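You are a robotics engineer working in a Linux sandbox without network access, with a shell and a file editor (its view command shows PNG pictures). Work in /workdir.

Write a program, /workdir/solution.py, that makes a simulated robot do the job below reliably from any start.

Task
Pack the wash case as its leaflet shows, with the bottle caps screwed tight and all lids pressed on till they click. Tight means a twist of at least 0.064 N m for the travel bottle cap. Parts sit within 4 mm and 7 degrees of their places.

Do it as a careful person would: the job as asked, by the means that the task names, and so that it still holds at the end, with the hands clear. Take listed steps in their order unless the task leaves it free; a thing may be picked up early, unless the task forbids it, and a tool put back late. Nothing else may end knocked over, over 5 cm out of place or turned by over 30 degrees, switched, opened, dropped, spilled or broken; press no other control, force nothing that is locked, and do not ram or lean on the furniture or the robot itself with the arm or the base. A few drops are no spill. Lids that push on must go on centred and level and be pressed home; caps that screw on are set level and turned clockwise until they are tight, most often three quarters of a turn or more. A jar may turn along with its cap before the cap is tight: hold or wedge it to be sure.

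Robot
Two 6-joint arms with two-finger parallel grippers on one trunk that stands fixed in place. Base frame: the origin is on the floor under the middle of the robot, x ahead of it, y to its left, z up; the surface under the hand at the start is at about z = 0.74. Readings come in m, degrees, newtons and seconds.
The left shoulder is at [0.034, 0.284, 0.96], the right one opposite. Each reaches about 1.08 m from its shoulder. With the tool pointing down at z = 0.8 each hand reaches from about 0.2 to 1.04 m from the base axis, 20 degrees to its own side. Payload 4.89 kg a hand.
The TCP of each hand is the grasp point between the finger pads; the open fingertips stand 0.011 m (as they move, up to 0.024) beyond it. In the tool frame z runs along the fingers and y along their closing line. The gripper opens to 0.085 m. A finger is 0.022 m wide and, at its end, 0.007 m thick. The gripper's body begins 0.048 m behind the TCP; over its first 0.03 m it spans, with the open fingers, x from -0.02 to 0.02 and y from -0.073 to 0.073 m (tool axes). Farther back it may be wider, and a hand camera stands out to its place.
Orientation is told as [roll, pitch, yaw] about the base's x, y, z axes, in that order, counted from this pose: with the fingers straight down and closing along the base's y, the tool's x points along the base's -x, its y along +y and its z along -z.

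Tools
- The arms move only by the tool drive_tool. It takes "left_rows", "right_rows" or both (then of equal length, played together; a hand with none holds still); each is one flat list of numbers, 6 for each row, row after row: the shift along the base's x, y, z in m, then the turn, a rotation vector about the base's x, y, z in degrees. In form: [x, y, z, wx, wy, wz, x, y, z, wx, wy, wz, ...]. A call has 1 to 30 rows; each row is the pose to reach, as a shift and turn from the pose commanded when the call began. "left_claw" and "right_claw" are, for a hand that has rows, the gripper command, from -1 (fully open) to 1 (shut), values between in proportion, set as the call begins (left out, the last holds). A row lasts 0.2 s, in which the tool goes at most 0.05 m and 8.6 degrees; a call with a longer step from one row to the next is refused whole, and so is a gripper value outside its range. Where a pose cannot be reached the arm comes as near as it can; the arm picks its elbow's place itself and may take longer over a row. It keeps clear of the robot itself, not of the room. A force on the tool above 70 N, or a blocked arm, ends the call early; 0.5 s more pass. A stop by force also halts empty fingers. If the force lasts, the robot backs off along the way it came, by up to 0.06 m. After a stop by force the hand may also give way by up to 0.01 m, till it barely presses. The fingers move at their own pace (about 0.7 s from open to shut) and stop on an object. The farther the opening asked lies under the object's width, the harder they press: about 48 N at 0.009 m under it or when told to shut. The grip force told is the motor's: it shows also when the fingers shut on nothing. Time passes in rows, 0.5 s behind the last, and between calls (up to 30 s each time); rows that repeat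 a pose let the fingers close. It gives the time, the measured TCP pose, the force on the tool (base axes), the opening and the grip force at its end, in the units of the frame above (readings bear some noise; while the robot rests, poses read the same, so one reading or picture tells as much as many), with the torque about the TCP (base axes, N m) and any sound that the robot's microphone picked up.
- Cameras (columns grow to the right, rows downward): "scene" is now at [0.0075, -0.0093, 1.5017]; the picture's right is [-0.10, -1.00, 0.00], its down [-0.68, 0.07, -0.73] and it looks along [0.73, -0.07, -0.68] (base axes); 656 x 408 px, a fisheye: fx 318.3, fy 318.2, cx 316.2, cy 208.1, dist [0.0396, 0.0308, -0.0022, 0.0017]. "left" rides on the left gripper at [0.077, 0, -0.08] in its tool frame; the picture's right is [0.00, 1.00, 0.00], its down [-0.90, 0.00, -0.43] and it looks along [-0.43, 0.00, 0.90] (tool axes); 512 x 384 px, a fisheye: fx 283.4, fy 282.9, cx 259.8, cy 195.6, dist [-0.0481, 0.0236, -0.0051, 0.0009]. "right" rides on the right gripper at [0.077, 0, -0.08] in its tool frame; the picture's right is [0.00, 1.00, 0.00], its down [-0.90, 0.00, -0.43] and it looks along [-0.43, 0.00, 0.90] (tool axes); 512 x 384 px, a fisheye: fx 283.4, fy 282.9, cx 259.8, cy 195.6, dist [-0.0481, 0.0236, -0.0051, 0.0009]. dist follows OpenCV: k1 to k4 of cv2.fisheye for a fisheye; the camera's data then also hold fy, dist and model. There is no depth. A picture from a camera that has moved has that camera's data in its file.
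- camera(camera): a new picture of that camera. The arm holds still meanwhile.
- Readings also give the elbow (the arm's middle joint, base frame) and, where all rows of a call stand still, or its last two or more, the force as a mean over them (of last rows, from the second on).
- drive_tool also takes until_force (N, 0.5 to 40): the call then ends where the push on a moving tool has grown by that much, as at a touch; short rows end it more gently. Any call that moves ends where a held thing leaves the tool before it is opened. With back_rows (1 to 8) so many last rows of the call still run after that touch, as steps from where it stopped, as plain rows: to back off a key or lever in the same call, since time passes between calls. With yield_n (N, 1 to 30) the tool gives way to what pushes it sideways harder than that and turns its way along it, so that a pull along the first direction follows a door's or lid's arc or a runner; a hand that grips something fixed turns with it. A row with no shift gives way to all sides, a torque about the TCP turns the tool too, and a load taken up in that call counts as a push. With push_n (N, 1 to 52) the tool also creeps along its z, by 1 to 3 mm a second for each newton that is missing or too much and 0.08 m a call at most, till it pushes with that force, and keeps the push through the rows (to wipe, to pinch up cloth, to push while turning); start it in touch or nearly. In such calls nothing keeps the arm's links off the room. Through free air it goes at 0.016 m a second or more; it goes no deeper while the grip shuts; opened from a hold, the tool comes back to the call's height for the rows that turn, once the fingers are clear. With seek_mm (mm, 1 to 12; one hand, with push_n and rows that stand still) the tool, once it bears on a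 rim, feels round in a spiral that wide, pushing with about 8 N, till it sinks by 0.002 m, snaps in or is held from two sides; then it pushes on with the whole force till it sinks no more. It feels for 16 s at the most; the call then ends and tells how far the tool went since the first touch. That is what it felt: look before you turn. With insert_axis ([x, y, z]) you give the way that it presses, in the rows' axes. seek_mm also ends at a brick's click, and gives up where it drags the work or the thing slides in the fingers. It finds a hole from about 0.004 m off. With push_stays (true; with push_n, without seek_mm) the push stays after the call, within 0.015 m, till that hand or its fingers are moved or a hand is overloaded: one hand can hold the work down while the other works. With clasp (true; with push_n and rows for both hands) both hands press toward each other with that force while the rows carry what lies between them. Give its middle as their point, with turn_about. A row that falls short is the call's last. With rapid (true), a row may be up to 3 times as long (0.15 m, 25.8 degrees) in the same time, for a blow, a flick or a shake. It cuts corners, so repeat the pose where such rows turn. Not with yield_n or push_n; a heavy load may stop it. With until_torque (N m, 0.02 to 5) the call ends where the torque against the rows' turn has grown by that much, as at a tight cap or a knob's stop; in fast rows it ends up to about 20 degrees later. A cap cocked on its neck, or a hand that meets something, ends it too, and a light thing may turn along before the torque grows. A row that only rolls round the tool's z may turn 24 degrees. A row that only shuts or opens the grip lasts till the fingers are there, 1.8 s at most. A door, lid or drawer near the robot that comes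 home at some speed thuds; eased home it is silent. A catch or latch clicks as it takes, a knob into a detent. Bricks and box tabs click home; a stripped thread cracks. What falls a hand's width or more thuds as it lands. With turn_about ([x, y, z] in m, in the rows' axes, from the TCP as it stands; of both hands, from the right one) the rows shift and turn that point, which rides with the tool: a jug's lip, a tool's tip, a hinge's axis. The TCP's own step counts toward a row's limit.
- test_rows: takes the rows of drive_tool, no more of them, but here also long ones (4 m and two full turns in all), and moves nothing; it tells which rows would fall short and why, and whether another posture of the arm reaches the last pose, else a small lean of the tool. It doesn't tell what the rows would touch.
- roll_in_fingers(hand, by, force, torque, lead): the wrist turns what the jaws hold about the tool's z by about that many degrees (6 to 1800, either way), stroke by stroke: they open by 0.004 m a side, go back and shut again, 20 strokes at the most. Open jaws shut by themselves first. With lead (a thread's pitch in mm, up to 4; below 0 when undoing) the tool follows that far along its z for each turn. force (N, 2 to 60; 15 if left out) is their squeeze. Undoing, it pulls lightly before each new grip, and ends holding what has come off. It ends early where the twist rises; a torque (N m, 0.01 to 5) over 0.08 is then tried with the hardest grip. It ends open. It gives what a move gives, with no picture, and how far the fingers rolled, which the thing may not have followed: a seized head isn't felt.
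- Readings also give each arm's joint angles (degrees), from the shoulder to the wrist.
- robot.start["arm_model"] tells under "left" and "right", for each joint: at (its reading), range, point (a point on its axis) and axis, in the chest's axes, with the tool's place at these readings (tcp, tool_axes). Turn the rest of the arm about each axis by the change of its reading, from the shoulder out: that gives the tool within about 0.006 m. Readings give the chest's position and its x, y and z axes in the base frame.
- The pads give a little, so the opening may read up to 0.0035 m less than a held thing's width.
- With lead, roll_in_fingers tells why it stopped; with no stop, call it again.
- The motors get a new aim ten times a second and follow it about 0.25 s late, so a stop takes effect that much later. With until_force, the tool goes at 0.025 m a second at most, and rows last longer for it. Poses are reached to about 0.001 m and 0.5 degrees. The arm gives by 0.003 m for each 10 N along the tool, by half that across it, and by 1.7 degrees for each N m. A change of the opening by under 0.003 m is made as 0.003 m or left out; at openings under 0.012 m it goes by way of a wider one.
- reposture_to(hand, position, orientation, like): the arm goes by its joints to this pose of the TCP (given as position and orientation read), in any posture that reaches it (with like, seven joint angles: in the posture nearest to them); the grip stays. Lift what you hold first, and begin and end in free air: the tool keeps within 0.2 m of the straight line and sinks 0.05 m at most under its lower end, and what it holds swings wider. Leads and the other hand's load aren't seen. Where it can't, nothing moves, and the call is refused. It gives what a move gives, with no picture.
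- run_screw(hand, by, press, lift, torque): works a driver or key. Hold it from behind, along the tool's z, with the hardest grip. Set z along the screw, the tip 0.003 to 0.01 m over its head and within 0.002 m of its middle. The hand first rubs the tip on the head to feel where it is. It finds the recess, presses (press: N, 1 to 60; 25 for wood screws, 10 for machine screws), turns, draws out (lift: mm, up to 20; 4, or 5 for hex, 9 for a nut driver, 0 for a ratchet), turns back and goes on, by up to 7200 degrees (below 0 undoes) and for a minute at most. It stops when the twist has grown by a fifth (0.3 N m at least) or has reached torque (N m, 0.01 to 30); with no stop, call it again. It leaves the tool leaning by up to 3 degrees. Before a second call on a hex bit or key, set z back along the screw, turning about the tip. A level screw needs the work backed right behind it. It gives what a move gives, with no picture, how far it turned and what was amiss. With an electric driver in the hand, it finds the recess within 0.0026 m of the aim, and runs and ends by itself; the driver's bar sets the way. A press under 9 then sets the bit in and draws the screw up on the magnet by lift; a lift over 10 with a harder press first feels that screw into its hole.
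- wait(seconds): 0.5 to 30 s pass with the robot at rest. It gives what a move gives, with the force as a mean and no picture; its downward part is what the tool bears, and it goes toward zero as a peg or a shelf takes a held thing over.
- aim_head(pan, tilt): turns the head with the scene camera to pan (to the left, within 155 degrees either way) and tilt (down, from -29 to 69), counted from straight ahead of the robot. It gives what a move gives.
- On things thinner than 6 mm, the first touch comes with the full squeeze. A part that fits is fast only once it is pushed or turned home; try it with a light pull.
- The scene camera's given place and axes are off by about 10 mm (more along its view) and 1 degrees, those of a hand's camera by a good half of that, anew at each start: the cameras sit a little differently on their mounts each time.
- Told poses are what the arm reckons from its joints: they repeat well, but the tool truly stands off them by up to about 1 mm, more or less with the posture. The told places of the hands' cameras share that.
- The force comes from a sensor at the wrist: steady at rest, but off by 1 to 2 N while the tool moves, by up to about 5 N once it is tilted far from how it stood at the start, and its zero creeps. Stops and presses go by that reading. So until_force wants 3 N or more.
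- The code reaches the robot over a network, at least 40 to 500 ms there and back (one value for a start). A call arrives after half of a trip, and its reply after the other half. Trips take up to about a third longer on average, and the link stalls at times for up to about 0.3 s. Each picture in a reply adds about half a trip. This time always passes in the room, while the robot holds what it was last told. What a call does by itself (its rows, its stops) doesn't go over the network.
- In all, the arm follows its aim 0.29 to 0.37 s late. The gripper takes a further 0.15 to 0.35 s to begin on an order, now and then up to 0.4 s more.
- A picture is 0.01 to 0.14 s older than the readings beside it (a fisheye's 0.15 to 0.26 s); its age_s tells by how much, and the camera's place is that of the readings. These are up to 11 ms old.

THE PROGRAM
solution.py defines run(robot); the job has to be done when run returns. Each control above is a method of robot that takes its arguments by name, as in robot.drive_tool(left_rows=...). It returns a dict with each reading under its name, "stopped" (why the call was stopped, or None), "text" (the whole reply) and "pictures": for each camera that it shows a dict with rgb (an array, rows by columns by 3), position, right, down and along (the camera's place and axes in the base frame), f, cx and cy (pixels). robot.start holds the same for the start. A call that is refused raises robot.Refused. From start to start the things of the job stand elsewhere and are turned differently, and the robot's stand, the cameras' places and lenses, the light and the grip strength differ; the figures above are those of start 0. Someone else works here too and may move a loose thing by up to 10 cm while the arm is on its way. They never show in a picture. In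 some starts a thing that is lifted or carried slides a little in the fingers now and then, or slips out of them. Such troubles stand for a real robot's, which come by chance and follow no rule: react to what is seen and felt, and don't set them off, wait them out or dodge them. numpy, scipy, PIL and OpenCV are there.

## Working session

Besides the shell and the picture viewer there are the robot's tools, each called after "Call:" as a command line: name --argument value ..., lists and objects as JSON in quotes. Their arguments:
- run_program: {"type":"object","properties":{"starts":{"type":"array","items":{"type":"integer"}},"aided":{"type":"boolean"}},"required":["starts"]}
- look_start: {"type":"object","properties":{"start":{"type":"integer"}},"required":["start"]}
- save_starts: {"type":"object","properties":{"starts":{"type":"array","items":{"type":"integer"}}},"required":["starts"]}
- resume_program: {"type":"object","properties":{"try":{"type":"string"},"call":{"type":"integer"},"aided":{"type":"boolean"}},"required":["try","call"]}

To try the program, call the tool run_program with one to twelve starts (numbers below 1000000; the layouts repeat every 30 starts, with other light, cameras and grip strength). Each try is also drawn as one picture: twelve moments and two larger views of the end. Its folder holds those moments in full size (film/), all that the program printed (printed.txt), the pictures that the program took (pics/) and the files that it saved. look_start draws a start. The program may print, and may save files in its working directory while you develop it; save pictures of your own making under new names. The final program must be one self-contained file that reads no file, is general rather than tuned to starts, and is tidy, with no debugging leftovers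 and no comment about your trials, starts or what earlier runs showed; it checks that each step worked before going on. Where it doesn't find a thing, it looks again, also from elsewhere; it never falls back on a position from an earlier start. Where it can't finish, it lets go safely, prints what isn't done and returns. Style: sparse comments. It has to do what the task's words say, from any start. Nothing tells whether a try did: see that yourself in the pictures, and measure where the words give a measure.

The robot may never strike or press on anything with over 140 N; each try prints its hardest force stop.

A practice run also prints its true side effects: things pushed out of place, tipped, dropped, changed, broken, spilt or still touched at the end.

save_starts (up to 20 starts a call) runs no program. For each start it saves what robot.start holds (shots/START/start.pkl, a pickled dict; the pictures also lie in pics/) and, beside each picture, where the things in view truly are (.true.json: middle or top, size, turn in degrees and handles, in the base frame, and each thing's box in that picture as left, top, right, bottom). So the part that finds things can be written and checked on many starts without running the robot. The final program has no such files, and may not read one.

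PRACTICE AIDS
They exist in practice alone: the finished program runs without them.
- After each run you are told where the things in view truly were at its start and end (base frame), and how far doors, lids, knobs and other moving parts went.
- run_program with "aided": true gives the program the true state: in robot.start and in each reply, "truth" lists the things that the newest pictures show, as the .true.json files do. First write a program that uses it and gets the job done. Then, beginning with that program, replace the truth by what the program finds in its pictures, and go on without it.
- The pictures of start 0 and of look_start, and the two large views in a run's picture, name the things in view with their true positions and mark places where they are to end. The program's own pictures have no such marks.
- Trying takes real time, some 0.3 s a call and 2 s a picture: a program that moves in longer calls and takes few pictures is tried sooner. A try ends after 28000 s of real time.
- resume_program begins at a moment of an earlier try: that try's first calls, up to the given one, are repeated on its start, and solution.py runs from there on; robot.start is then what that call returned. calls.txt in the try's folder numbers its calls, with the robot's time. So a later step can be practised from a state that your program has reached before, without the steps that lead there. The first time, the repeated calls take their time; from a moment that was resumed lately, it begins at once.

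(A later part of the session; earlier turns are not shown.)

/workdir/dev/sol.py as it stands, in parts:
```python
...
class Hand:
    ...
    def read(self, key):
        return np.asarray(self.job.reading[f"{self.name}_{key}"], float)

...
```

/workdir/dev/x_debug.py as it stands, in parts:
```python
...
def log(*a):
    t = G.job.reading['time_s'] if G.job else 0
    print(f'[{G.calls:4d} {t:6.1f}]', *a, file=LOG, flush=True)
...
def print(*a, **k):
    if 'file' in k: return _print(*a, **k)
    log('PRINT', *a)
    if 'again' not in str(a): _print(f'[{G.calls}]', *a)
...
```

Call:
run_program --starts '[3007,160,9,4,190,189,144,21,242,226,164,244]' --aided true

```text
start 3007: the program ran to its end; ended at 569 s after 257 calls; force stops 0; side effects: none; picture: runs/056_start3007/film.png
truly, at the start (base frame, m): wash case middle [0.809, -0.009, 0.757], turned -90.0 degrees; shampoo bottle middle [0.973, 0.367, 0.781], turned -173.0 degrees; shower gel bottle middle [0.881, 0.198, 0.781], turned 176.0 degrees; conditioner bottle middle [0.659, 0.287, 0.781], turned -83.0 degrees; day cream pot middle [0.762, 0.381, 0.754], turned 97.0 degrees; night cream pot middle [0.663, 0.11, 0.754], turned -35.0 degrees; toothbrush tube middle [0.7, 0.188, 0.789], turned -112.0 degrees; travel soap dish middle [0.684, -0.035, 0.749], turned 77.0 degrees; guest soap middle [0.676, -0.323, 0.752], turned -89.0 degrees; travel bottle cap middle [0.763, 0.251, 0.75], turned -168.0 degrees; travel bottle cap middle [0.966, 0.297, 0.75], turned -46.0 degrees; travel bottle cap middle [0.598, 0.193, 0.75], turned -60.0 degrees; cream pot lid middle [0.781, 0.155, 0.748], turned -99.0 degrees; cream pot lid middle [0.839, 0.327, 0.748], turned -177.0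 degrees; soap dish lid middle [0.687, -0.45, 0.751], turned 34.0 degrees; wash case lid middle [0.819, -0.262, 0.797], turned -85.0 degrees
truly, at the end (base frame, m): wash case middle [0.811, -0.009, 0.757], turned -91.0 degrees; shampoo bottle middle [0.845, 0.065, 0.789], turned 137.0 degrees; shower gel bottle middle [0.844, 0.012, 0.789], turned -74.0 degrees; conditioner bottle middle [0.843, -0.039, 0.789], turned 17.0 degrees; day cream pot middle [0.762, 0.381, 0.754], turned 97.0 degrees; night cream pot middle [0.663, 0.11, 0.754], turned -35.0 degrees; toothbrush tube middle [0.7, 0.188, 0.789], turned -112.0 degrees; travel soap dish middle [0.684, -0.035, 0.749], turned 77.0 degrees; guest soap middle [0.676, -0.323, 0.752], turned -89.0 degrees; travel bottle cap middle [0.845, 0.065, 0.828], turned 22.0 degrees; travel bottle cap middle [0.844, 0.012, 0.828], turned 55.0 degrees; travel bottle cap middle [0.843, -0.039, 0.828], turned -141.0 degrees; cream pot lid middle [0.781, 0.155, 0.748], turned -99.0 degrees; cream pot lid middle [0.839, 0.327, 0.748], turned -177.0 degrees; soap dish lid middle [0.687, -0.45, 0.751], turned 34.0 degrees; wash case lid middle [0.819, -0.262, 0.797], turned -85.0 degrees
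[254] Stopped: debug stop.
[256] Not done: toothbrush tube, day cream pot, night cream pot, day cream pot's lid, night cream pot's lid, soap dish, soap, soap dish lid, wash case lid.
time 568.8 calls 256 cpu 23 VERDICT BAD toothbrush tube:[-141.9  277.    -5. ] day cream pot:[-19.2 315.3 -24.9] night cream pot:[-117.2   99.4  -24.9] day cream pot's lid:[ -0.2  89.3 -47.2] caps [540, 539, 539]

start 160: the program ran to its end; ended at 682 s after 286 calls; force stops 0; side effects: none; picture: runs/056_start160/film.png
truly, at the start (base frame, m): wash case middle [0.858, 0.086, 0.757], turned 175.0 degrees; shampoo bottle middle [0.928, 0.231, 0.781], turned 143.0 degrees; shower gel bottle middle [0.774, 0.35, 0.781], turned -46.0 degrees; conditioner bottle middle [1.01, 0.323, 0.781], turned -74.0 degrees; day cream pot middle [0.679, 0.455, 0.754], turned 117.0 degrees; night cream pot middle [0.666, 0.06, 0.754], turned -133.0 degrees; toothbrush tube middle [0.664, 0.297, 0.789], turned 129.0 degrees; travel soap dish middle [0.696, -0.116, 0.749], turned -21.0 degrees; guest soap middle [0.817, -0.118, 0.752], turned -105.0 degrees; travel bottle cap middle [0.859, 0.21, 0.75], turned 34.0 degrees; travel bottle cap middle [0.833, 0.425, 0.75], turned 35.0 degrees; travel bottle cap middle [0.921, 0.363, 0.75], turned -99.0 degrees; cream pot lid middle [0.784, 0.236, 0.748], turned 105.0 degrees; cream pot lid middle [0.936, 0.461, 0.748], turned 179.0 degrees; soap dish lid middle [0.679, -0.293, 0.751], turned -159.0 degrees; wash case lid middle [0.943, -0.301, 0.797], turned 117.0 degrees
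truly, at the end (base frame, m): wash case middle [0.861, 0.086, 0.757], turned 175.0 degrees; shampoo bottle middle [0.932, 0.047, 0.789], turned 136.0 degrees; shower gel bottle middle [0.881, 0.052, 0.789], turned 54.0 degrees; conditioner bottle middle [0.829, 0.056, 0.789], turned -38.0 degrees; day cream pot middle [0.679, 0.455, 0.754], turned 117.0 degrees; night cream pot middle [0.666, 0.06, 0.754], turned -133.0 degrees; toothbrush tube middle [0.664, 0.297, 0.789], turned 129.0 degrees; travel soap dish middle [0.696, -0.116, 0.749], turned -21.0 degrees; guest soap middle [0.817, -0.118, 0.752], turned -105.0 degrees; travel bottle cap middle [0.829, 0.056, 0.828], turned -170.0 degrees; travel bottle cap middle [0.932, 0.047, 0.828], turned 38.0 degrees; travel bottle cap middle [0.881, 0.052, 0.828], turned 111.0 degrees; cream pot lid middle [0.784, 0.236, 0.748], turned 105.0 degrees; cream pot lid middle [0.936, 0.461, 0.748], turned 179.0 degrees; soap dish lid middle [0.679, -0.293, 0.751], turned -159.0 degrees; wash case lid middle [0.943, -0.301, 0.797], turned 117.0 degrees
[283] Stopped: debug stop.
[285] Not done: toothbrush tube, day cream pot, night cream pot, day cream pot's lid, night cream pot's lid, soap dish, soap, soap dish lid, wash case lid.
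time 681.9 calls 285 cpu 26 VERDICT BAD toothbrush tube:[-115.1  236.3   -5. ] day cream pot:[-258.6  344.5  -24.9] night cream pot:[-216.7  -55.3  -24.9] day cream pot's lid:[-153.6  125.5  -47.2] caps [540, 541, 541]

start 9: the program ran to its end; ended at 629 s after 278 calls; force stops 0; side effects: none; picture: runs/056_start9/film.png
truly, at the start (base frame, m): wash case middle [0.812, 0.047, 0.757], turned 180.0 degrees; shampoo bottle middle [0.863, 0.217, 0.781], turned 55.0 degrees; shower gel bottle middle [0.777, 0.339, 0.781], turned -119.0 degrees; conditioner bottle middle [0.737, 0.446, 0.781], turned 153.0 degrees; day cream pot middle [0.817, 0.412, 0.754], turned -68.0 degrees; night cream pot middle [0.647, 0.001, 0.754], turned 127.0 degrees; toothbrush tube middle [0.633, 0.464, 0.789], turned 64.0 degrees; travel soap dish middle [0.623, -0.213, 0.749], turned -76.0 degrees; guest soap middle [0.711, -0.224, 0.752], turned -50.0 degrees; travel bottle cap middle [0.885, 0.376, 0.75], turned 44.0 degrees; travel bottle cap middle [0.895, 0.157, 0.75], turned -100.0 degrees; travel bottle cap middle [0.7, 0.182, 0.75], turned 4.0 degrees; cream pot lid middle [0.668, 0.334, 0.748], turned 148.0 degrees; cream pot lid middle [0.765, 0.276, 0.748], turned 176.0 degrees; soap dish lid middle [0.677, -0.431, 0.751], turned -173.0 degrees; wash case lid middle [0.866, -0.329, 0.797], turned 87.0 degrees
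truly, at the end (base frame, m): wash case middle [0.815, 0.047, 0.757], turned 180.0 degrees; shampoo bottle middle [0.89, 0.014, 0.789], turned 138.0 degrees; shower gel bottle middle [0.838, 0.014, 0.789], turned 68.0 degrees; conditioner bottle middle [0.786, 0.015, 0.789], turned 60.0 degrees; day cream pot middle [0.817, 0.412, 0.754], turned -68.0 degrees; night cream pot middle [0.647, 0.001, 0.754], turned 127.0 degrees; toothbrush tube middle [0.633, 0.464, 0.789], turned 64.0 degrees; travel soap dish middle [0.623, -0.213, 0.749], turned -76.0 degrees; guest soap middle [0.711, -0.224, 0.752], turned -50.0 degrees; travel bottle cap middle [0.89, 0.014, 0.828], turned 15.0 degrees; travel bottle cap middle [0.786, 0.015, 0.828], turned 51.0 degrees; travel bottle cap middle [0.838, 0.014, 0.828], turned -179.0 degrees; cream pot lid middle [0.668, 0.334, 0.748], turned 148.0 degrees; cream pot lid middle [0.765, 0.276, 0.748], turned 176.0 degrees; soap dish lid middle [0.677, -0.431, 0.751], turned -173.0 degrees; wash case lid middle [0.866, -0.329, 0.797], turned 87.0 degrees
[275] Stopped: debug stop.
[277] Not done: toothbrush tube, day cream pot, night cream pot, day cream pot's lid, night cream pot's lid, soap dish, soap, soap dish lid, wash case lid.
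time 628.9 calls 277 cpu 21 VERDICT BAD toothbrush tube:[-102.6  449.3   -5. ] day cream pot:[-72.2 333.9 -24.9] night cream pot:[-187.1  -77.1  -24.9] day cream pot's lid:[-124.2  197.9  -47.2] caps [540, 540, 540]

start 4: the program ran to its end; ended at 512 s after 243 calls; force stops 0; side effects: none; picture: runs/056_start4/film.png
truly, at the start (base frame, m): wash case middle [0.786, 0.02, 0.757], turned -88.0 degrees; shampoo bottle middle [0.918, 0.301, 0.781], turned 109.0 degrees; shower gel bottle middle [0.866, 0.398, 0.781], turned -44.0 degrees; conditioner bottle middle [0.835, 0.303, 0.781], turned 153.0 degrees; day cream pot middle [0.665, -0.039, 0.754], turned 140.0 degrees; night cream pot middle [0.866, 0.222, 0.754], turned 93.0 degrees; toothbrush tube middle [0.684, 0.243, 0.789], turned 22.0 degrees; travel soap dish middle [0.7, -0.156, 0.749], turned -79.0 degrees; guest soap middle [0.64, -0.259, 0.752], turned 4.0 degrees; travel bottle cap middle [0.994, 0.395, 0.75], turned 96.0 degrees; travel bottle cap middle [0.701, 0.42, 0.75], turned 168.0 degrees; travel bottle cap middle [0.905, 0.086, 0.75], turned -58.0 degrees; cream pot lid middle [0.631, 0.144, 0.748], turned 151.0 degrees; cream pot lid middle [0.735, 0.352, 0.748], turned 15.0 degrees; soap dish lid middle [0.828, -0.169, 0.751], turned 62.0 degrees; wash case lid middle [0.854, -0.349, 0.797], turned -1.0 degrees
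truly, at the end (base frame, m): wash case middle [0.788, 0.021, 0.757], turned -88.0 degrees; shampoo bottle middle [0.818, 0.096, 0.789], turned 9.0 degrees; shower gel bottle middle [0.82, 0.044, 0.789], turned -124.0 degrees; conditioner bottle middle [0.822, -0.008, 0.789], turned 51.0 degrees; day cream pot middle [0.665, -0.039, 0.754], turned 140.0 degrees; night cream pot middle [0.866, 0.222, 0.754], turned 93.0 degrees; toothbrush tube middle [0.684, 0.243, 0.789], turned 22.0 degrees; travel soap dish middle [0.7, -0.156, 0.749], turned -79.0 degrees; guest soap middle [0.64, -0.259, 0.752], turned 4.0 degrees; travel bottle cap middle [0.82, 0.044, 0.828], turned -113.0 degrees; travel bottle cap middle [0.822, -0.008, 0.828], turned 167.0 degrees; travel bottle cap middle [0.818, 0.096, 0.828], turned 92.0 degrees; cream pot lid middle [0.631, 0.144, 0.748], turned 151.0 degrees; cream pot lid middle [0.735, 0.352, 0.748], turned 15.0 degrees; soap dish lid middle [0.828, -0.169, 0.751], turned 62.0 degrees; wash case lid middle [0.854, -0.349, 0.797], turned -1.0 degrees
[240] Stopped: debug stop.
[242] Not done: toothbrush tube, day cream pot, night cream pot, day cream pot's lid, night cream pot's lid, soap dish, soap, soap dish lid, wash case lid.
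time 511.6 calls 242 cpu 24 VERDICT BAD toothbrush tube:[-139.1  300.2   -5. ] day cream pot:[ -89.3 -133.1  -24.9] night cream pot:[109.7 183.  -24.9] day cream pot's lid:[-123.3   49.9  -47.2] caps [540, 540, 540]

start 190: the program ran to its end; ended at 637 s after 278 calls; force stops 0; side effects: none; picture: runs/056_start190/film.png
truly, at the start (base frame, m): wash case middle [0.858, 0.086, 0.757], turned 175.0 degrees; shampoo bottle middle [0.928, 0.231, 0.781], turned 143.0 degrees; shower gel bottle middle [0.774, 0.35, 0.781], turned -46.0 degrees; conditioner bottle middle [1.01, 0.323, 0.781], turned -74.0 degrees; day cream pot middle [0.679, 0.455, 0.754], turned 117.0 degrees; night cream pot middle [0.666, 0.06, 0.754], turned -133.0 degrees; toothbrush tube middle [0.664, 0.297, 0.789], turned 129.0 degrees; travel soap dish middle [0.696, -0.116, 0.749], turned -21.0 degrees; guest soap middle [0.817, -0.118, 0.752], turned -105.0 degrees; travel bottle cap middle [0.859, 0.21, 0.75], turned 34.0 degrees; travel bottle cap middle [0.833, 0.425, 0.75], turned 35.0 degrees; travel bottle cap middle [0.921, 0.363, 0.75], turned -99.0 degrees; cream pot lid middle [0.784, 0.236, 0.748], turned 105.0 degrees; cream pot lid middle [0.936, 0.461, 0.748], turned 179.0 degrees; soap dish lid middle [0.679, -0.293, 0.751], turned -159.0 degrees; wash case lid middle [0.943, -0.301, 0.797], turned 117.0 degrees
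truly, at the end (base frame, m): wash case middle [0.861, 0.086, 0.757], turned 175.0 degrees; shampoo bottle middle [0.932, 0.047, 0.789], turned 132.0 degrees; shower gel bottle middle [0.88, 0.052, 0.789], turned 65.0 degrees; conditioner bottle middle [0.829, 0.056, 0.789], turned -18.0 degrees; day cream pot middle [0.679, 0.455, 0.754], turned 117.0 degrees; night cream pot middle [0.666, 0.06, 0.754], turned -133.0 degrees; toothbrush tube middle [0.664, 0.297, 0.789], turned 129.0 degrees; travel soap dish middle [0.696, -0.116, 0.749], turned -21.0 degrees; guest soap middle [0.817, -0.118, 0.752], turned -105.0 degrees; travel bottle cap middle [0.829, 0.056, 0.828], turned 50.0 degrees; travel bottle cap middle [0.932, 0.047, 0.828], turned 34.0 degrees; travel bottle cap middle [0.88, 0.052, 0.828], turned 55.0 degrees; cream pot lid middle [0.784, 0.236, 0.748], turned 105.0 degrees; cream pot lid middle [0.936, 0.461, 0.748], turned 179.0 degrees; soap dish lid middle [0.679, -0.293, 0.751], turned -159.0 degrees; wash case lid middle [0.943, -0.301, 0.797], turned 117.0 degrees
[275] Stopped: debug stop.
[277] Not done: toothbrush tube, day cream pot, night cream pot, day cream pot's lid, night cream pot's lid, soap dish, soap, soap dish lid, wash case lid.
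time 637.0 calls 277 cpu 25 VERDICT BAD toothbrush tube:[-115.1  236.3   -5. ] day cream pot:[-258.6  344.5  -24.9] night cream pot:[-216.7  -55.3  -24.9] day cream pot's lid:[-153.6  125.5  -47.2] caps [540, 539, 540]

start 189: the program ran to its end; ended at 671 s after 252 calls; force stops 0; side effects: none; picture: runs/056_start189/film.png
truly, at the start (base frame, m): wash case middle [0.812, 0.047, 0.757], turned 180.0 degrees; shampoo bottle middle [0.863, 0.217, 0.781], turned 55.0 degrees; shower gel bottle middle [0.777, 0.339, 0.781], turned -119.0 degrees; conditioner bottle middle [0.737, 0.446, 0.781], turned 153.0 degrees; day cream pot middle [0.817, 0.412, 0.754], turned -68.0 degrees; night cream pot middle [0.647, 0.001, 0.754], turned 127.0 degrees; toothbrush tube middle [0.633, 0.464, 0.789], turned 64.0 degrees; travel soap dish middle [0.623, -0.213, 0.749], turned -76.0 degrees; guest soap middle [0.711, -0.224, 0.752], turned -50.0 degrees; travel bottle cap middle [0.885, 0.376, 0.75], turned 44.0 degrees; travel bottle cap middle [0.895, 0.157, 0.75], turned -100.0 degrees; travel bottle cap middle [0.7, 0.182, 0.75], turned 4.0 degrees; cream pot lid middle [0.668, 0.334, 0.748], turned 148.0 degrees; cream pot lid middle [0.765, 0.276, 0.748], turned 176.0 degrees; soap dish lid middle [0.677, -0.431, 0.751], turned -173.0 degrees; wash case lid middle [0.866, -0.329, 0.797], turned 87.0 degrees
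truly, at the end (base frame, m): wash case middle [0.815, 0.046, 0.757], turned 180.0 degrees; shampoo bottle middle [0.89, 0.014, 0.789], turned 148.0 degrees; shower gel bottle middle [0.838, 0.014, 0.789], turned 72.0 degrees; conditioner bottle middle [0.786, 0.014, 0.789], turned 72.0 degrees; day cream pot middle [0.817, 0.412, 0.754], turned -68.0 degrees; night cream pot middle [0.647, 0.001, 0.754], turned 127.0 degrees; toothbrush tube middle [0.633, 0.464, 0.789], turned 64.0 degrees; travel soap dish middle [0.623, -0.213, 0.749], turned -76.0 degrees; guest soap middle [0.711, -0.224, 0.752], turned -50.0 degrees; travel bottle cap middle [0.89, 0.014, 0.828], turned 17.0 degrees; travel bottle cap middle [0.786, 0.014, 0.828], turned -40.0 degrees; travel bottle cap middle [0.838, 0.014, 0.828], turned 75.0 degrees; cream pot lid middle [0.668, 0.334, 0.748], turned 148.0 degrees; cream pot lid middle [0.765, 0.276, 0.748], turned 176.0 degrees; soap dish lid middle [0.677, -0.431, 0.751], turned -173.0 degrees; wash case lid middle [0.866, -0.329, 0.797], turned 87.0 degrees
[249] Stopped: debug stop.
[251] Not done: toothbrush tube, day cream pot, night cream pot, day cream pot's lid, night cream pot's lid, soap dish, soap, soap dish lid, wash case lid.
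time 670.3 calls 251 cpu 21 VERDICT BAD toothbrush tube:[-102.6  450.3   -5. ] day cream pot:[-72.2 334.9 -24.9] night cream pot:[-187.1  -76.1  -24.9] day cream pot's lid:[-124.2  198.9  -47.2] caps [540, 540, 540]

start 144: the program ran to its end; ended at 587 s after 238 calls; force stops 0; side effects: none; picture: runs/056_start144/film.png
truly, at the start (base frame, m): wash case middle [0.671, -0.365, 0.757], turned -53.0 degrees; shampoo bottle middle [0.954, -0.412, 0.781], turned -19.0 degrees; shower gel bottle middle [0.732, -0.559, 0.781], turned -36.0 degrees; conditioner bottle middle [0.804, -0.054, 0.781], turned -131.0 degrees; day cream pot middle [0.863, -0.175, 0.754], turned -25.0 degrees; night cream pot middle [0.77, -0.188, 0.754], turned -92.0 degrees; toothbrush tube middle [0.826, -0.29, 0.789], turned 36.0 degrees; travel soap dish middle [0.514, -0.479, 0.749], turned 148.0 degrees; guest soap middle [0.534, -0.712, 0.752], turned -38.0 degrees; travel bottle cap middle [1.009, -0.211, 0.75], turned -110.0 degrees; travel bottle cap middle [0.796, -0.491, 0.75], turned 26.0 degrees; travel bottle cap middle [1.018, -0.44, 0.75], turned -127.0 degrees; cream pot lid middle [0.696, -0.145, 0.748], turned 56.0 degrees; cream pot lid middle [0.93, -0.333, 0.748], turned 153.0 degrees; soap dish lid middle [0.447, -0.582, 0.751], turned -105.0 degrees; wash case lid middle [0.355, -0.763, 0.797], turned 41.0 degrees
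truly, at the end (base frame, m): wash case middle [0.672, -0.365, 0.757], turned -53.0 degrees; shampoo bottle middle [0.653, -0.287, 0.789], turned -35.0 degrees; shower gel bottle middle [0.685, -0.328, 0.789], turned -66.0 degrees; conditioner bottle middle [0.716, -0.369, 0.789], turned -156.0 degrees; day cream pot middle [0.863, -0.175, 0.754], turned -25.0 degrees; night cream pot middle [0.77, -0.188, 0.754], turned -92.0 degrees; toothbrush tube middle [0.826, -0.29, 0.789], turned 36.0 degrees; travel soap dish middle [0.514, -0.479, 0.749], turned 148.0 degrees; guest soap middle [0.534, -0.712, 0.752], turned -38.0 degrees; travel bottle cap middle [0.653, -0.287, 0.828], turned 106.0 degrees; travel bottle cap middle [0.685, -0.328, 0.828], turned 106.0 degrees; travel bottle cap middle [0.716, -0.369, 0.828], turned 159.0 degrees; cream pot lid middle [0.696, -0.145, 0.748], turned 56.0 degrees; cream pot lid middle [0.93, -0.333, 0.748], turned 153.0 degrees; soap dish lid middle [0.447, -0.582, 0.751], turned -105.0 degrees; wash case lid middle [0.355, -0.763, 0.797], turned 41.0 degrees
[235] Stopped: debug stop.
[237] Not done: toothbrush tube, day cream pot, night cream pot, day cream pot's lid, night cream pot's lid, soap dish, soap, soap dish lid, wash case lid.
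time 586.0 calls 237 cpu 20 VERDICT BAD toothbrush tube:[ 80.4 119.   -5. ] day cream pot:[260.5 149.5 -24.9] night cream pot:[134.3 180.5 -24.9] day cream pot's lid:[ 93.5 179.5 -47.2] caps [537, 541, 540]

start 21: the program ran to its end; ended at 643 s after 262 calls; force stops 0; side effects: none; picture: runs/056_start21/film.png
truly, at the start (base frame, m): wash case middle [0.789, -0.004, 0.757], turned -91.0 degrees; shampoo bottle middle [0.837, 0.201, 0.781], turned -109.0 degrees; shower gel bottle middle [0.824, 0.267, 0.781], turned 169.0 degrees; conditioner bottle middle [0.902, 0.324, 0.781], turned 42.0 degrees; day cream pot middle [0.641, 0.399, 0.754], turned 149.0 degrees; night cream pot middle [0.668, 0.128, 0.754], turned -152.0 degrees; toothbrush tube middle [0.681, 0.266, 0.789], turned 65.0 degrees; travel soap dish middle [0.65, -0.137, 0.749], turned 77.0 degrees; guest soap middle [0.704, -0.267, 0.752], turned -59.0 degrees; travel bottle cap middle [0.689, 0.332, 0.75], turned 5.0 degrees; travel bottle cap middle [0.687, 0.207, 0.75], turned 171.0 degrees; travel bottle cap middle [0.617, 0.207, 0.75], turned -58.0 degrees; cream pot lid middle [0.91, 0.022, 0.748], turned 158.0 degrees; cream pot lid middle [0.603, 0.33, 0.748], turned -4.0 degrees; soap dish lid middle [0.669, -0.379, 0.751], turned -134.0 degrees; wash case lid middle [0.864, -0.331, 0.797], turned -65.0 degrees
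truly, at the end (base frame, m): wash case middle [0.79, -0.004, 0.757], turned -92.0 degrees; shampoo bottle middle [0.824, 0.069, 0.789], turned 149.0 degrees; shower gel bottle middle [0.823, 0.017, 0.789], turned 55.0 degrees; conditioner bottle middle [0.822, -0.035, 0.789], turned 103.0 degrees; day cream pot middle [0.641, 0.399, 0.754], turned 149.0 degrees; night cream pot middle [0.668, 0.128, 0.754], turned -152.0 degrees; toothbrush tube middle [0.681, 0.266, 0.789], turned 65.0 degrees; travel soap dish middle [0.65, -0.137, 0.749], turned 77.0 degrees; guest soap middle [0.704, -0.267, 0.752], turned -59.0 degrees; travel bottle cap middle [0.822, -0.035, 0.828], turned 67.0 degrees; travel bottle cap middle [0.823, 0.017, 0.828], turned -173.0 degrees; travel bottle cap middle [0.824, 0.069, 0.828], turned 52.0 degrees; cream pot lid middle [0.91, 0.022, 0.748], turned 158.0 degrees; cream pot lid middle [0.603, 0.33, 0.748], turned -4.0 degrees; soap dish lid middle [0.669, -0.379, 0.751], turned -134.0 degrees; wash case lid middle [0.864, -0.331, 0.797], turned -65.0 degrees
[259] Stopped: debug stop.
[261] Not done: toothbrush tube, day cream pot, night cream pot, day cream pot's lid, night cream pot's lid, soap dish, soap, soap dish lid, wash case lid.
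time 642.2 calls 261 cpu 22 VERDICT BAD toothbrush tube:[-138.5  350.5   -5. ] day cream pot:[-120.5  327.8  -24.9] night cream pot:[-91.6 111.8 -24.9] day cream pot's lid:[148.5 -49.2 -47.2] caps [537, 540, 541]

start 242: the program ran to its end; ended at 554 s after 235 calls; force stops 0; side effects: none; picture: runs/056_start242/film.png
truly, at the start (base frame, m): wash case middle [0.73, 0.145, 0.757], turned 147.0 degrees; shampoo bottle middle [0.666, 0.555, 0.781], turned 101.0 degrees; shower gel bottle middle [0.907, 0.181, 0.781], turned 62.0 degrees; conditioner bottle middle [0.838, 0.376, 0.781], turned 24.0 degrees; day cream pot middle [0.83, 0.451, 0.754], turned 24.0 degrees; night cream pot middle [0.774, 0.525, 0.754], turned 76.0 degrees; toothbrush tube middle [0.716, 0.305, 0.789], turned -166.0 degrees; travel soap dish middle [0.864, -0.054, 0.749], turned 107.0 degrees; guest soap middle [0.718, -0.06, 0.752], turned -179.0 degrees; travel bottle cap middle [0.952, 0.383, 0.75], turned 27.0 degrees; travel bottle cap middle [0.887, 0.524, 0.75], turned -33.0 degrees; travel bottle cap middle [0.782, 0.314, 0.75], turned 38.0 degrees; cream pot lid middle [0.732, 0.402, 0.748], turned 154.0 degrees; cream pot lid middle [0.642, 0.306, 0.748], turned 91.0 degrees; soap dish lid middle [0.72, -0.367, 0.751], turned 149.0 degrees; wash case lid middle [0.821, -0.205, 0.797], turned 175.0 degrees
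truly, at the end (base frame, m): wash case middle [0.73, 0.145, 0.757], turned 147.0 degrees; shampoo bottle middle [0.776, 0.079, 0.789], turned -124.0 degrees; shower gel bottle middle [0.733, 0.106, 0.789], turned -36.0 degrees; conditioner bottle middle [0.689, 0.134, 0.789], turned 17.0 degrees; day cream pot middle [0.83, 0.451, 0.754], turned 24.0 degrees; night cream pot middle [0.774, 0.525, 0.754], turned 76.0 degrees; toothbrush tube middle [0.716, 0.305, 0.789], turned -166.0 degrees; travel soap dish middle [0.864, -0.054, 0.749], turned 107.0 degrees; guest soap middle [0.718, -0.06, 0.752], turned -179.0 degrees; travel bottle cap middle [0.776, 0.079, 0.828], turned -14.0 degrees; travel bottle cap middle [0.733, 0.106, 0.828], turned -81.0 degrees; travel bottle cap middle [0.689, 0.134, 0.828], turned 130.0 degrees; cream pot lid middle [0.732, 0.402, 0.748], turned 154.0 degrees; cream pot lid middle [0.642, 0.306, 0.748], turned 91.0 degrees; soap dish lid middle [0.72, -0.367, 0.751], turned 149.0 degrees; wash case lid middle [0.821, -0.205, 0.797], turned 175.0 degrees
[232] Stopped: debug stop.
[234] Not done: toothbrush tube, day cream pot, night cream pot, day cream pot's lid, night cream pot's lid, soap dish, soap, soap dish lid, wash case lid.
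time 553.6 calls 234 cpu 22 VERDICT BAD toothbrush tube:[ 70.2 143.8  -5. ] day cream pot:[ 20.8 320.3 -24.9] night cream pot:[ 11.  364.3 -24.9] day cream pot's lid:[-167.2  175.3  -47.2] caps [540, 540, 540]

start 226: the program ran to its end; ended at 548 s after 234 calls; force stops 0; side effects: none; picture: runs/056_start226/film.png
truly, at the start (base frame, m): wash case middle [0.794, 0.017, 0.757], turned -92.0 degrees; shampoo bottle middle [0.919, 0.196, 0.781], turned 73.0 degrees; shower gel bottle middle [0.929, 0.332, 0.781], turned -138.0 degrees; conditioner bottle middle [0.718, 0.272, 0.781], turned -14.0 degrees; day cream pot middle [0.823, 0.379, 0.754], turned 14.0 degrees; night cream pot middle [0.787, 0.188, 0.754], turned -174.0 degrees; toothbrush tube middle [0.674, 0.144, 0.789], turned -44.0 degrees; travel soap dish middle [0.726, -0.225, 0.749], turned 153.0 degrees; guest soap middle [0.778, -0.347, 0.752], turned 53.0 degrees; travel bottle cap middle [0.912, -0.031, 0.75], turned -70.0 degrees; travel bottle cap middle [0.956, 0.072, 0.75], turned -133.0 degrees; travel bottle cap middle [0.905, 0.407, 0.75], turned -58.0 degrees; cream pot lid middle [0.676, -0.021, 0.748], turned -68.0 degrees; cream pot lid middle [0.838, 0.301, 0.748], turned 14.0 degrees; soap dish lid middle [0.72, -0.436, 0.751], turned 2.0 degrees; wash case lid middle [0.917, -0.395, 0.797], turned -97.0 degrees
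truly, at the end (base frame, m): wash case middle [0.795, 0.018, 0.757], turned -92.0 degrees; shampoo bottle middle [0.83, 0.091, 0.789], turned -28.0 degrees; shower gel bottle middle [0.828, 0.039, 0.789], turned 116.0 degrees; conditioner bottle middle [0.827, -0.013, 0.789], turned 31.0 degrees; day cream pot middle [0.823, 0.379, 0.754], turned 14.0 degrees; night cream pot middle [0.787, 0.188, 0.754], turned -174.0 degrees; toothbrush tube middle [0.674, 0.144, 0.789], turned -44.0 degrees; travel soap dish middle [0.726, -0.225, 0.749], turned 153.0 degrees; guest soap middle [0.778, -0.347, 0.752], turned 53.0 degrees; travel bottle cap middle [0.827, -0.013, 0.828], turned 133.0 degrees; travel bottle cap middle [0.828, 0.039, 0.828], turned -38.0 degrees; travel bottle cap middle [0.83, 0.091, 0.828], turned 30.0 degrees; cream pot lid middle [0.676, -0.021, 0.748], turned -68.0 degrees; cream pot lid middle [0.838, 0.301, 0.748], turned 14.0 degrees; soap dish lid middle [0.72, -0.436, 0.751], turned 2.0 degrees; wash case lid middle [0.917, -0.395, 0.797], turned -97.0 degrees
[231] Stopped: debug stop.
[233] Not done: toothbrush tube, day cream pot, night cream pot, day cream pot's lid, night cream pot's lid, soap dish, soap, soap dish lid, wash case lid.
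time 547.9 calls 233 cpu 21 VERDICT BAD toothbrush tube:[-150.5  206.5   -5. ] day cream pot:[ 56.5 285.8 -24.9] night cream pot:[ 22.4 149.8 -24.9] day cream pot's lid:[ -90.5 -114.2  -47.2] caps [541, 541, 540]

start 164: the program ran to its end; ended at 771 s after 337 calls; force stops 0; side effects: none; picture: runs/056_start164/film.png
truly, at the start (base frame, m): wash case middle [0.887, 0.064, 0.757], turned -88.0 degrees; shampoo bottle middle [0.9, 0.318, 0.781], turned 18.0 degrees; shower gel bottle middle [0.869, 0.246, 0.781], turned -4.0 degrees; conditioner bottle middle [0.727, 0.46, 0.781], turned 8.0 degrees; day cream pot middle [0.757, 0.321, 0.754], turned -13.0 degrees; night cream pot middle [0.784, 0.572, 0.754], turned -93.0 degrees; toothbrush tube middle [0.705, 0.244, 0.789], turned 89.0 degrees; travel soap dish middle [0.756, -0.057, 0.749], turned -74.0 degrees; guest soap middle [0.775, -0.175, 0.752], turned -122.0 degrees; travel bottle cap middle [0.943, 0.566, 0.75], turned 54.0 degrees; travel bottle cap middle [0.89, 0.383, 0.75], turned 91.0 degrees; travel bottle cap middle [0.909, 0.473, 0.75], turned -133.0 degrees; cream pot lid middle [0.734, 0.185, 0.748], turned -151.0 degrees; cream pot lid middle [1.089, 0.435, 0.748], turned 132.0 degrees; soap dish lid middle [0.742, -0.287, 0.751], turned 116.0 degrees; wash case lid middle [0.95, -0.3, 0.797], turned 117.0 degrees
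truly, at the end (base frame, m): wash case middle [0.889, 0.063, 0.757], turned -89.0 degrees; shampoo bottle middle [0.92, 0.137, 0.789], turned 135.0 degrees; shower gel bottle middle [0.921, 0.085, 0.789], turned 96.0 degrees; conditioner bottle middle [0.922, 0.033, 0.789], turned -52.0 degrees; day cream pot middle [0.757, 0.321, 0.754], turned -13.0 degrees; night cream pot middle [0.784, 0.572, 0.754], turned -93.0 degrees; toothbrush tube middle [0.705, 0.244, 0.789], turned 89.0 degrees; travel soap dish middle [0.756, -0.057, 0.749], turned -74.0 degrees; guest soap middle [0.775, -0.175, 0.752], turned -122.0 degrees; travel bottle cap middle [0.921, 0.085, 0.828], turned -175.0 degrees; travel bottle cap middle [0.922, 0.033, 0.828], turned 6.0 degrees; travel bottle cap middle [0.92, 0.137, 0.828], turned -146.0 degrees; cream pot lid middle [0.734, 0.193, 0.748], turned -148.0 degrees; cream pot lid middle [1.089, 0.435, 0.748], turned 132.0 degrees; soap dish lid middle [0.742, -0.287, 0.751], turned 116.0 degrees; wash case lid middle [0.95, -0.3, 0.797], turned 117.0 degrees
[334] Stopped: debug stop.
[336] Not done: toothbrush tube, day cream pot, night cream pot, day cream pot's lid, night cream pot's lid, soap dish, soap, soap dish lid, wash case lid.
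time 770.4 calls 336 cpu 35 VERDICT BAD toothbrush tube:[-217.7  259.8   -5. ] day cream pot:[-99.6 184.4 -24.9] night cream pot:[-73.6 490.4 -24.9] day cream pot's lid:[-122.6   56.4  -47.2] caps [540, 539, 540]

start 244: the program ran to its end; ended at 498 s after 235 calls; force stops 0; side effects: none; picture: runs/056_start244/film.png
truly, at the start (base frame, m): wash case middle [0.786, 0.02, 0.757], turned -88.0 degrees; shampoo bottle middle [0.918, 0.301, 0.781], turned 109.0 degrees; shower gel bottle middle [0.866, 0.398, 0.781], turned -44.0 degrees; conditioner bottle middle [0.835, 0.303, 0.781], turned 153.0 degrees; day cream pot middle [0.665, -0.039, 0.754], turned 140.0 degrees; night cream pot middle [0.866, 0.222, 0.754], turned 93.0 degrees; toothbrush tube middle [0.684, 0.243, 0.789], turned 22.0 degrees; travel soap dish middle [0.7, -0.156, 0.749], turned -79.0 degrees; guest soap middle [0.64, -0.259, 0.752], turned 4.0 degrees; travel bottle cap middle [0.994, 0.395, 0.75], turned 96.0 degrees; travel bottle cap middle [0.701, 0.42, 0.75], turned 168.0 degrees; travel bottle cap middle [0.905, 0.086, 0.75], turned -58.0 degrees; cream pot lid middle [0.631, 0.144, 0.748], turned 151.0 degrees; cream pot lid middle [0.735, 0.352, 0.748], turned 15.0 degrees; soap dish lid middle [0.828, -0.169, 0.751], turned 62.0 degrees; wash case lid middle [0.854, -0.349, 0.797], turned -1.0 degrees
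truly, at the end (base frame, m): wash case middle [0.788, 0.021, 0.757], turned -88.0 degrees; shampoo bottle middle [0.818, 0.096, 0.789], turned 7.0 degrees; shower gel bottle middle [0.82, 0.044, 0.789], turned -125.0 degrees; conditioner bottle middle [0.822, -0.008, 0.789], turned 47.0 degrees; day cream pot middle [0.665, -0.039, 0.754], turned 140.0 degrees; night cream pot middle [0.866, 0.222, 0.754], turned 93.0 degrees; toothbrush tube middle [0.684, 0.243, 0.789], turned 22.0 degrees; travel soap dish middle [0.7, -0.156, 0.749], turned -79.0 degrees; guest soap middle [0.64, -0.259, 0.752], turned 4.0 degrees; travel bottle cap middle [0.82, 0.044, 0.828], turned 116.0 degrees; travel bottle cap middle [0.818, 0.096, 0.828], turned -73.0 degrees; travel bottle cap middle [0.822, -0.008, 0.828], turned 70.0 degrees; cream pot lid middle [0.631, 0.144, 0.748], turned 151.0 degrees; cream pot lid middle [0.735, 0.352, 0.748], turned 15.0 degrees; soap dish lid middle [0.828, -0.169, 0.751], turned 62.0 degrees; wash case lid middle [0.854, -0.349, 0.797], turned -1.0 degrees
[232] Stopped: debug stop.
[234] Not done: toothbrush tube, day cream pot, night cream pot, day cream pot's lid, night cream pot's lid, soap dish, soap, soap dish lid, wash case lid.
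time 497.8 calls 234 cpu 22 VERDICT BAD toothbrush tube:[-139.1  300.2   -5. ] day cream pot:[ -89.3 -133.1  -24.9] night cream pot:[109.7 183.  -24.9] day cream pot's lid:[-123.3   49.9  -47.2] caps [541, 540, 535]
```

```bash
cd /workdir/dev; python3 - <<'E'
import re
def show(run,name):
    L=open(f'../runs/{run}/log.txt').read().splitlines(); on=False
    print('=====',run,name)
    for l in L:
        if '== screw' in l: on=name in l
        elif '########' in l: on=False
        if on and ('-> p' in l or 'PRINT' in l):
            l=re.sub(r'\s+',' ',l).replace('[ ','[').replace(' ]',']')
            l=re.sub(r'stopped in row (\d+).*',r'STOP\1',l); l=re.sub(r' d\[.*?\]','',l)
            print(l[:190])
show('056_start244','conditioner');show('056_start144','shampoo');show('056_start21','shampoo')
E
```

```text
===== 056_start244 conditioner
[211 434.0] l n13 w[5.61 2.04 59.81] t_claw=-0.0353 -> p [820.6 -6.3 889.9] o [-0.3 0.2 141.7] F [0.1 0.9 0.8] T [-0.13, 0.04, 0.01] g44.0/0 
[213 437.9] l n10 w[-0.03 0.1 0.09] _force=7 -> p [820.3 -6.5 852.4] o [-0.3 0.2 141.7] F [-0.1 0.7 0.5] T [-0.09, -0.01, 0.02] g44.0/0 
[214 440.8] l n5 w[0. 0. 0.] t_claw=1 -> p [820.2 -6.3 852.6] o [-0.3 0.2 141.7] F [-0.2 0.8 -0.5] T [-0.07, -0.03, 0.02] g30.0/38 
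[215 443.0] l n6 w[0. 0. 0.] push_n=17.1 -> p [820.3 -6.6 852.4] o [-0.4 0.4 141.7] F [-3.2 1.8 16.5] T [-0.03, 0.03, 0.03] g30.0/38 
[216 444.9] l n21 w[0. 0. -165.] push_n=17.1 torque=0.3 -> p [821.3 -6.4 850.8] o [-0.2 -0.3 -23.2] F [-2.5 0.3 16.4] T [-0.16, -0.06, -0.01] g30.0/38 
[217 449.9] l n21 w[-0. -0. -165.] push_n=17.1 torque=0.3 -> p [821.4 -6.4 849.2] o [0. 0.3 172.] F [-1.6 1.8 16.3] T [-0.04, -0.09, 0.03] g30.0/38 
[218 454.8] l n6 w[0. 0. 0.] push_n=1 -> p [821.2 -5.8 849.4] o [0.1 -0.1 172.] F [-0.8 -0.5 2.5] T [-0.12, -0.17, 0.0] g30.0/38 
[219 456.6] l n5 w[0. 0. 0.] t_claw=0.0941 -> p [821. -5.6 848.7] o [-0.2 -0.1 172.] F [-0.7 0.8 -0.5] T [-0.09, -0.11, 0.01] g38.8/0 
[220 459.1] l n21 w[0. -0. 164.85] -> p [819.3 -6.4 848.8] o [0.1 -0.1 -23.3] F [-0.3 0.8 0.2] T [-0.13, -0.02, -0.01] g38.8/0 
[221 463.9] l n21 w[-0. 0. 164.85] -> p [820.6 -5.8 848.4] o [-0.3 0.1 141.8] F [-0.4 -0.6 0.] T [0.11, -0.05, 0.03] g38.8/0 
[222 468.8] l n3 w[-0.21 0.11 0.23] -> p [820.6 -6.8 849.4] o [-0.3 0.1 141.6] F [-0.4 -0.8 0.4] T [0.14, -0.04, 0.0] g38.8/0 
[223 470.0] l n5 w[0. 0. 0.] t_claw=1 -> p [820.6 -6.7 849.3] o [0.1 0.3 141.6] F [-0.5 -0.3 0.7] T [0.06, -0.07, 0.03] g30.0/38 
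[224 472.1] l n6 w[0. 0. 0.] push_n=17.2 -> p [821. -6.4 849.1] o [0. 0.7 141.6] F [-0.6 1.9 17.1] T [0.02, -0.01, 0.02] g30.0/37 
[225 473.9] l n21 w[0. 0. -163.72] push_n=17.2 torque=0.3 -> p [820.8 -6.4 847.4] o [0.1 -0.2 -21.8] F [-1. 1.1 17.] T [0.04, 0.0, 0.02] g30.0/38 
[226 478.8] l n7 w[-0. 0. -54.57] push_n=17.2 torque=0.3 -> p [821.4 -6.4 846.8] o [0.3 -0.2 -76.3] F [-1.2 0.7 16.7] T [0.04, -0.02, 0.06] g30.0/38 
[227 480.9] l n6 w[0. 0. 0.] push_n=20 -> p [821.6 -6.6 846.7] o [0.3 -0.1 -76.5] F [-1.5 0.9 19.7] T [0.08, 0.01, 0.03] g30.0/38 
[228 482.8] l n15 w[-0. -0. -112.1] push_n=20 torque=0.095 -> p [821.5 -6.4 846.6] o [0.3 -0.3 -78.3] F [0.2 1. 0.8] T [-0.11, 0.08, 0.01] g30.0/38 STOP2
[229 483.7] l n6 w[0. 0. 0.] push_n=20 -> p [821.9 -6.6 846.3] o [0.4 -0.4 -78.3] F [-3.9 2.7 19.2] T [0.0, 0.17, 0.0] g30.0/38 
[230 485.6] l n14 w[0. -0. -110.1] push_n=20 torque=0.095 -> p [821.9 -6.9 843.9] o [0.3 -0.5 -93.8] F [-0.6 0.8 3.6] T [0.01, 0.08, 0.0] g29.6/38 STOP3
[231 486.9] l n6 w[0. 0. 0.] push_n=1 -> p [821.8 -6.9 843.9] o [0.3 -0.5 -93.8] F [-0.1 0.6 0.3] T [-0.07, 0.03, 0.02] g29.6/38 
[232 488.7] l n5 w[0. 0. 0.] t_claw=0.0941 -> p [822.8 -7.2 843.9] o [0.3 -0.5 -93.8] F [-0.1 0.4 0.3] T [-0.05, -0.01, 0.03] g38.4/0 
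===== 056_start144 shampoo
[120 271.1] r n24 w[-5.27 -14.69 164.37] t_claw=-0.0353 -> p [650.1 -290.6 893.1] o [-0.1 7.1 62.5] F [0.4 0.4 0.6] T [-0.02, 0.05, 0.01] g44.0/0 
[121 277.9] r n17 w[7.14 3.38 104.9] t_claw=-0.0353 -> p [650.8 -286. 890.4] o [-0.1 0.1 167.5] F [0.2 -0.1 0.4] T [0.03, 0.02, 0.04] g44.0/0 
[123 282.3] r n10 w[-0.02 0.04 -0.03] _force=7 -> p [651. -286.1 852.5] o [-0.1 0.1 167.4] F [0.6 -0.1 0.6] T [0.03, 0.1, 0.03] g44.0/0 
[124 285.7] r n5 w[0. 0. 0.] t_claw=1 -> p [651. -286.1 852.6] o [-0.1 0.1 167.4] F [0.6 -0.1 0.4] T [0.02, 0.11, 0.04] g29.9/31 
[125 288.1] r n6 w[0. 0. 0.] push_n=13.9 -> p [651.3 -286. 852.5] o [0. 0.3 167.4] F [-2.2 -0.4 14.] T [0.02, 0.17, 0.02] g29.9/31 
[126 290.2] r n21 w[0. 0. -165.] push_n=13.9 torque=0.3 -> p [651.9 -286.1 851.] o [-0.1 -0.4 2.3] F [1.4 0.7 13.5] T [0.01, 0.12, 0.05] g29.9/32 
[127 295.4] r n21 w[-0. -0. -165.] push_n=13.9 torque=0.3 -> p [651.7 -286. 849.7] o [0.1 0. -162.6] F [-0.1 -0.7 13.6] T [-0.14, 0.14, 0.06] g29.9/31 
[128 300.6] r n6 w[0. 0. 0.] push_n=1 -> p [651.2 -286.1 849.8] o [0.1 0. -162.6] F [0.6 0.4 0.4] T [-0.07, 0.07, 0.02] g29.9/31 
[129 302.7] r n5 w[0. 0. 0.] t_claw=0.0941 -> p [651.3 -286.1 849.8] o [0.1 0. -162.6] F [0.4 0.6 0.1] T [-0.09, 0.05, 0.03] g38.8/0 
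[130 304.8] r n21 w[0. 0. 165.] -> p [650.9 -286.6 849.3] o [0. 0. 2.6] F [0.5 0.3 0.5] T [-0.03, 0.07, 0.03] g38.8/0 
[131 310.0] r n21 w[-0. -0. 165.] -> p [651.2 -286.4 849.5] o [0.1 -0.2 167.3] F [0.5 0.1 0.4] T [-0.02, 0.05, 0.06] g38.8/0 
[132 315.1] r n3 w[0.08 -0.08 -0.1] -> p [651.2 -286.4 849.6] o [0.1 -0.2 167.2] F [0.5 0.2 0.3] T [-0.03, 0.06, 0.06] g38.8/0 
[133 316.7] r n5 w[0. 0. 0.] t_claw=1 -> p [651.2 -286.5 849.6] o [-0.4 0. 167.2] F [0.7 0.1 0.4] T [-0.03, 0.11, 0.04] g29.9/31 
[134 319.4] r n6 w[0. 0. 0.] push_n=13.8 -> p [651.4 -286.2 849.2] o [-0.4 0.2 167.2] F [-1.4 1.7 13.6] T [-0.07, 0.1, 0.04] g29.9/31 
[135 321.6] r n21 w[0. 0. -163.5] push_n=13.8 torque=0.3 -> p [652. -286.3 848.] o [0. -0.3 4.] F [1. 0.4 13.1] T [-0.08, 0.07, 0.05] g29.9/31 
[136 326.7] r n7 w[-0. 0. -54.5] push_n=13.8 torque=0.3 -> p [652.3 -286. 847.1] o [0.2 0. -50.7] F [0.3 0.1 12.7] T [0.0, 0.02, 0.09] g29.9/31 
[137 329.0] r n6 w[0. 0. 0.] push_n=20 -> p [652.4 -286. 847.] o [0.2 0. -50.8] F [-0.9 0. 20.1] T [0.0, 0.08, 0.03] g29.9/31 
[138 331.2] r n15 w[-0. -0. -112.1] push_n=20 torque=0.095 -> p [651.9 -286.1 845.1] o [0.3 -0.2 -55.] F [0.5 0.2 0.3] T [-0.03, 0.06, 0.04] g29.6/31 STOP3
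[139 332.4] r n6 w[0. 0. 0.] push_n=20 -> p [653. -286.4 844.1] o [0.3 -0.5 -54.6] F [-3.6 -1. 19.1] T [-0.09, 0.2, 0.02] g29.6/31 
[140 334.6] r n14 w[-0. -0. -107.8] push_n=20 torque=0.095 -> p [653. -286.6 843.9] o [0.1 -0.7 -58.] F [0.2 -0.4 1.7] T [-0.02, 0.13, 0.04] g29.6/31 STOP3
[141 335.8] r n6 w[0. 0. 0.] push_n=1 -> p [653. -286.7 843.9] o [0.1 -0.7 -57.8] F [0.1 -0.1 3.1] T [-0.02, 0.1, 0.05] g29.6/31 
[142 337.9] r n5 w[0. 0. 0.] t_claw=0.0941 -> p [652.8 -286.7 842.9] o [0.1 -0.7 -57.8] F [0.4 0.2 0.8] T [-0.02, 0.08, 0.01] g38.4/0 
===== 056_start21 shampoo
[117 275.2] l n22 w[-0.06 -0.26 163.34] t_claw=-0.0353 -> p [822.7 70.5 891.1] o [0.2 0. 91.6] F [-0.6 -0.3 0.3] T [0.05, -0.09, 0.01] g44.9/0 
[118 281.8] l n10 w[0.07 0.01 57.17] t_claw=-0.0353 -> p [822.4 70.4 889.9] o [0. -0.1 148.9] F [-0.8 0.2 0.2] T [-0.03, -0.12, 0.0] g44.9/0 
[120 284.9] l n10 w[-0.02 -0.03 -0.11] _force=7 -> p [823.3 70.1 853.1] o [0. -0.1 148.3] F [-0.4 -0.3 0.9] T [0.04, -0.08, 0.02] g44.9/0 
[121 288.5] l n5 w[0. 0. 0.] t_claw=1 -> p [823.3 70.1 853.2] o [-0.1 -0.1 148.3] F [-0.7 -0.3 1.1] T [0.06, -0.13, 0.02] g29.9/28 
[122 290.9] l n6 w[0. 0. 0.] push_n=12.6 -> p [823.7 69.7 853.1] o [-0.1 0. 148.4] F [-3.5 0.7 13.6] T [0.1, -0.06, 0.02] g29.9/28 
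[123 293.2] l n21 w[-0. 0. -165.] push_n=12.6 torque=0.3 -> p [823.3 69.8 851.7] o [-0.2 -0.3 -16.2] F [-2.9 1.1 11.8] T [0.01, -0.04, 0.03] g29.9/28 
[124 298.4] l n21 w[0. -0. -165.] push_n=12.6 torque=0.3 -> p [823.7 69.7 850.1] o [0.1 0.2 178.6] F [-0.4 0.1 11.5] T [-0.05, -0.12, 0.01] g29.9/28 
[125 303.6] l n6 w[0. 0. 0.] push_n=1 -> p [823.3 69.9 850.2] o [0. 0. 178.5] F [-0.7 -0.2 1.] T [0.01, -0.08, -0.01] g29.9/28 
[126 305.9] l n5 w[0. 0. 0.] t_claw=0.0941 -> p [823.3 69.9 850.2] o [0. 0. 178.5] F [-1. 0. 0.5] T [-0.01, -0.16, -0.01] g39.1/0 
[127 308.3] l n21 w[-0. 0. 164.85] -> p [823.2 70. 850.3] o [0.1 -0.2 -16.7] F [-0.7 -0.2 0.8] T [0.05, -0.12, 0.0] g39.1/0 
[128 313.5] l n21 w[0. -0. 164.85] -> p [823.5 70. 850.] o [0.2 -0.2 148.1] F [-0.8 0.1 0.6] T [-0.02, -0.13, 0.0] g39.1/0 
[129 318.8] l n3 w[0.02 -0.08 0.42] -> p [823.4 69.9 850.] o [-0.3 -0.2 148.5] F [-0.8 0.4 0.7] T [-0.06, -0.12, 0.0] g39.1/0 
[130 320.4] l n5 w[0. 0. 0.] t_claw=1 -> p [823.4 69.9 850.1] o [-0.3 -0.2 148.5] F [-0.9 0.2 0.8] T [-0.03, -0.14, 0.0] g29.9/28 
[131 322.8] l n6 w[0. 0. 0.] push_n=12.6 -> p [823.7 69.6 850.] o [-0.4 -0.2 148.5] F [-3.6 1.2 13.3] T [0.02, -0.04, 0.01] g29.9/27 
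[132 325.0] l n21 w[0. -0. -163.73] push_n=12.6 torque=0.3 -> p [823.2 69.9 848.9] o [-0.3 -0.2 -14.9] F [-2.7 1.3 11.6] T [0.03, -0.05, 0.01] g29.9/28 
[133 330.3] l n7 w[0. -0. -54.58] push_n=12.6 torque=0.3 -> p [823.2 69.5 848.5] o [0.1 -0.2 -69.6] F [0. 0. 11.3] T [0.02, -0.12, 0.01] g29.9/28 
[134 332.8] l n6 w[0. 0. 0.] push_n=20 -> p [823.2 69.5 848.4] o [0.3 -0.3 -69.7] F [-2.4 1.1 19.6] T [0.02, -0.06, 0.0] g29.9/28 
[135 335.1] l n14 w[-0. 0. -111.9] push_n=20 torque=0.095 -> p [822.9 69.5 847.] o [0.2 -0.2 -75.8] F [-1.3 -0.1 1.4] T [0.04, -0.17, 0.02] g29.9/28 STOP3
[136 336.4] l n6 w[0. 0. 0.] push_n=20 -> p [823.5 69.5 847.] o [0.4 -0.3 -75.4] F [-6. 1.6 19.9] T [0.1, 0.0, 0.01] g29.9/28 
[137 338.6] l n14 w[0. 0. -105.7] push_n=20 torque=0.095 -> p [823.9 69.4 844.3] o [0.4 -0.4 -81.4] F [-1.1 -0.2 0.6] T [0.02, -0.09, 0.01] g29.6/28 STOP3
[138 340.0] l n6 w[0. 0. 0.] push_n=1 -> p [823.8 69.4 844.3] o [0.4 -0.4 -81.1] F [-1.1 0.4 1.3] T [-0.08, -0.18, 0.01] g29.6/28 
[139 342.3] l n5 w[0. 0. 0.] t_claw=0.0941 -> p [823.9 69.4 844.3] o [0.4 -0.4 -81.1] F [-0.7 0.3 0.6] T [-0.03, -0.13, -0.01] g38.4/0 
```

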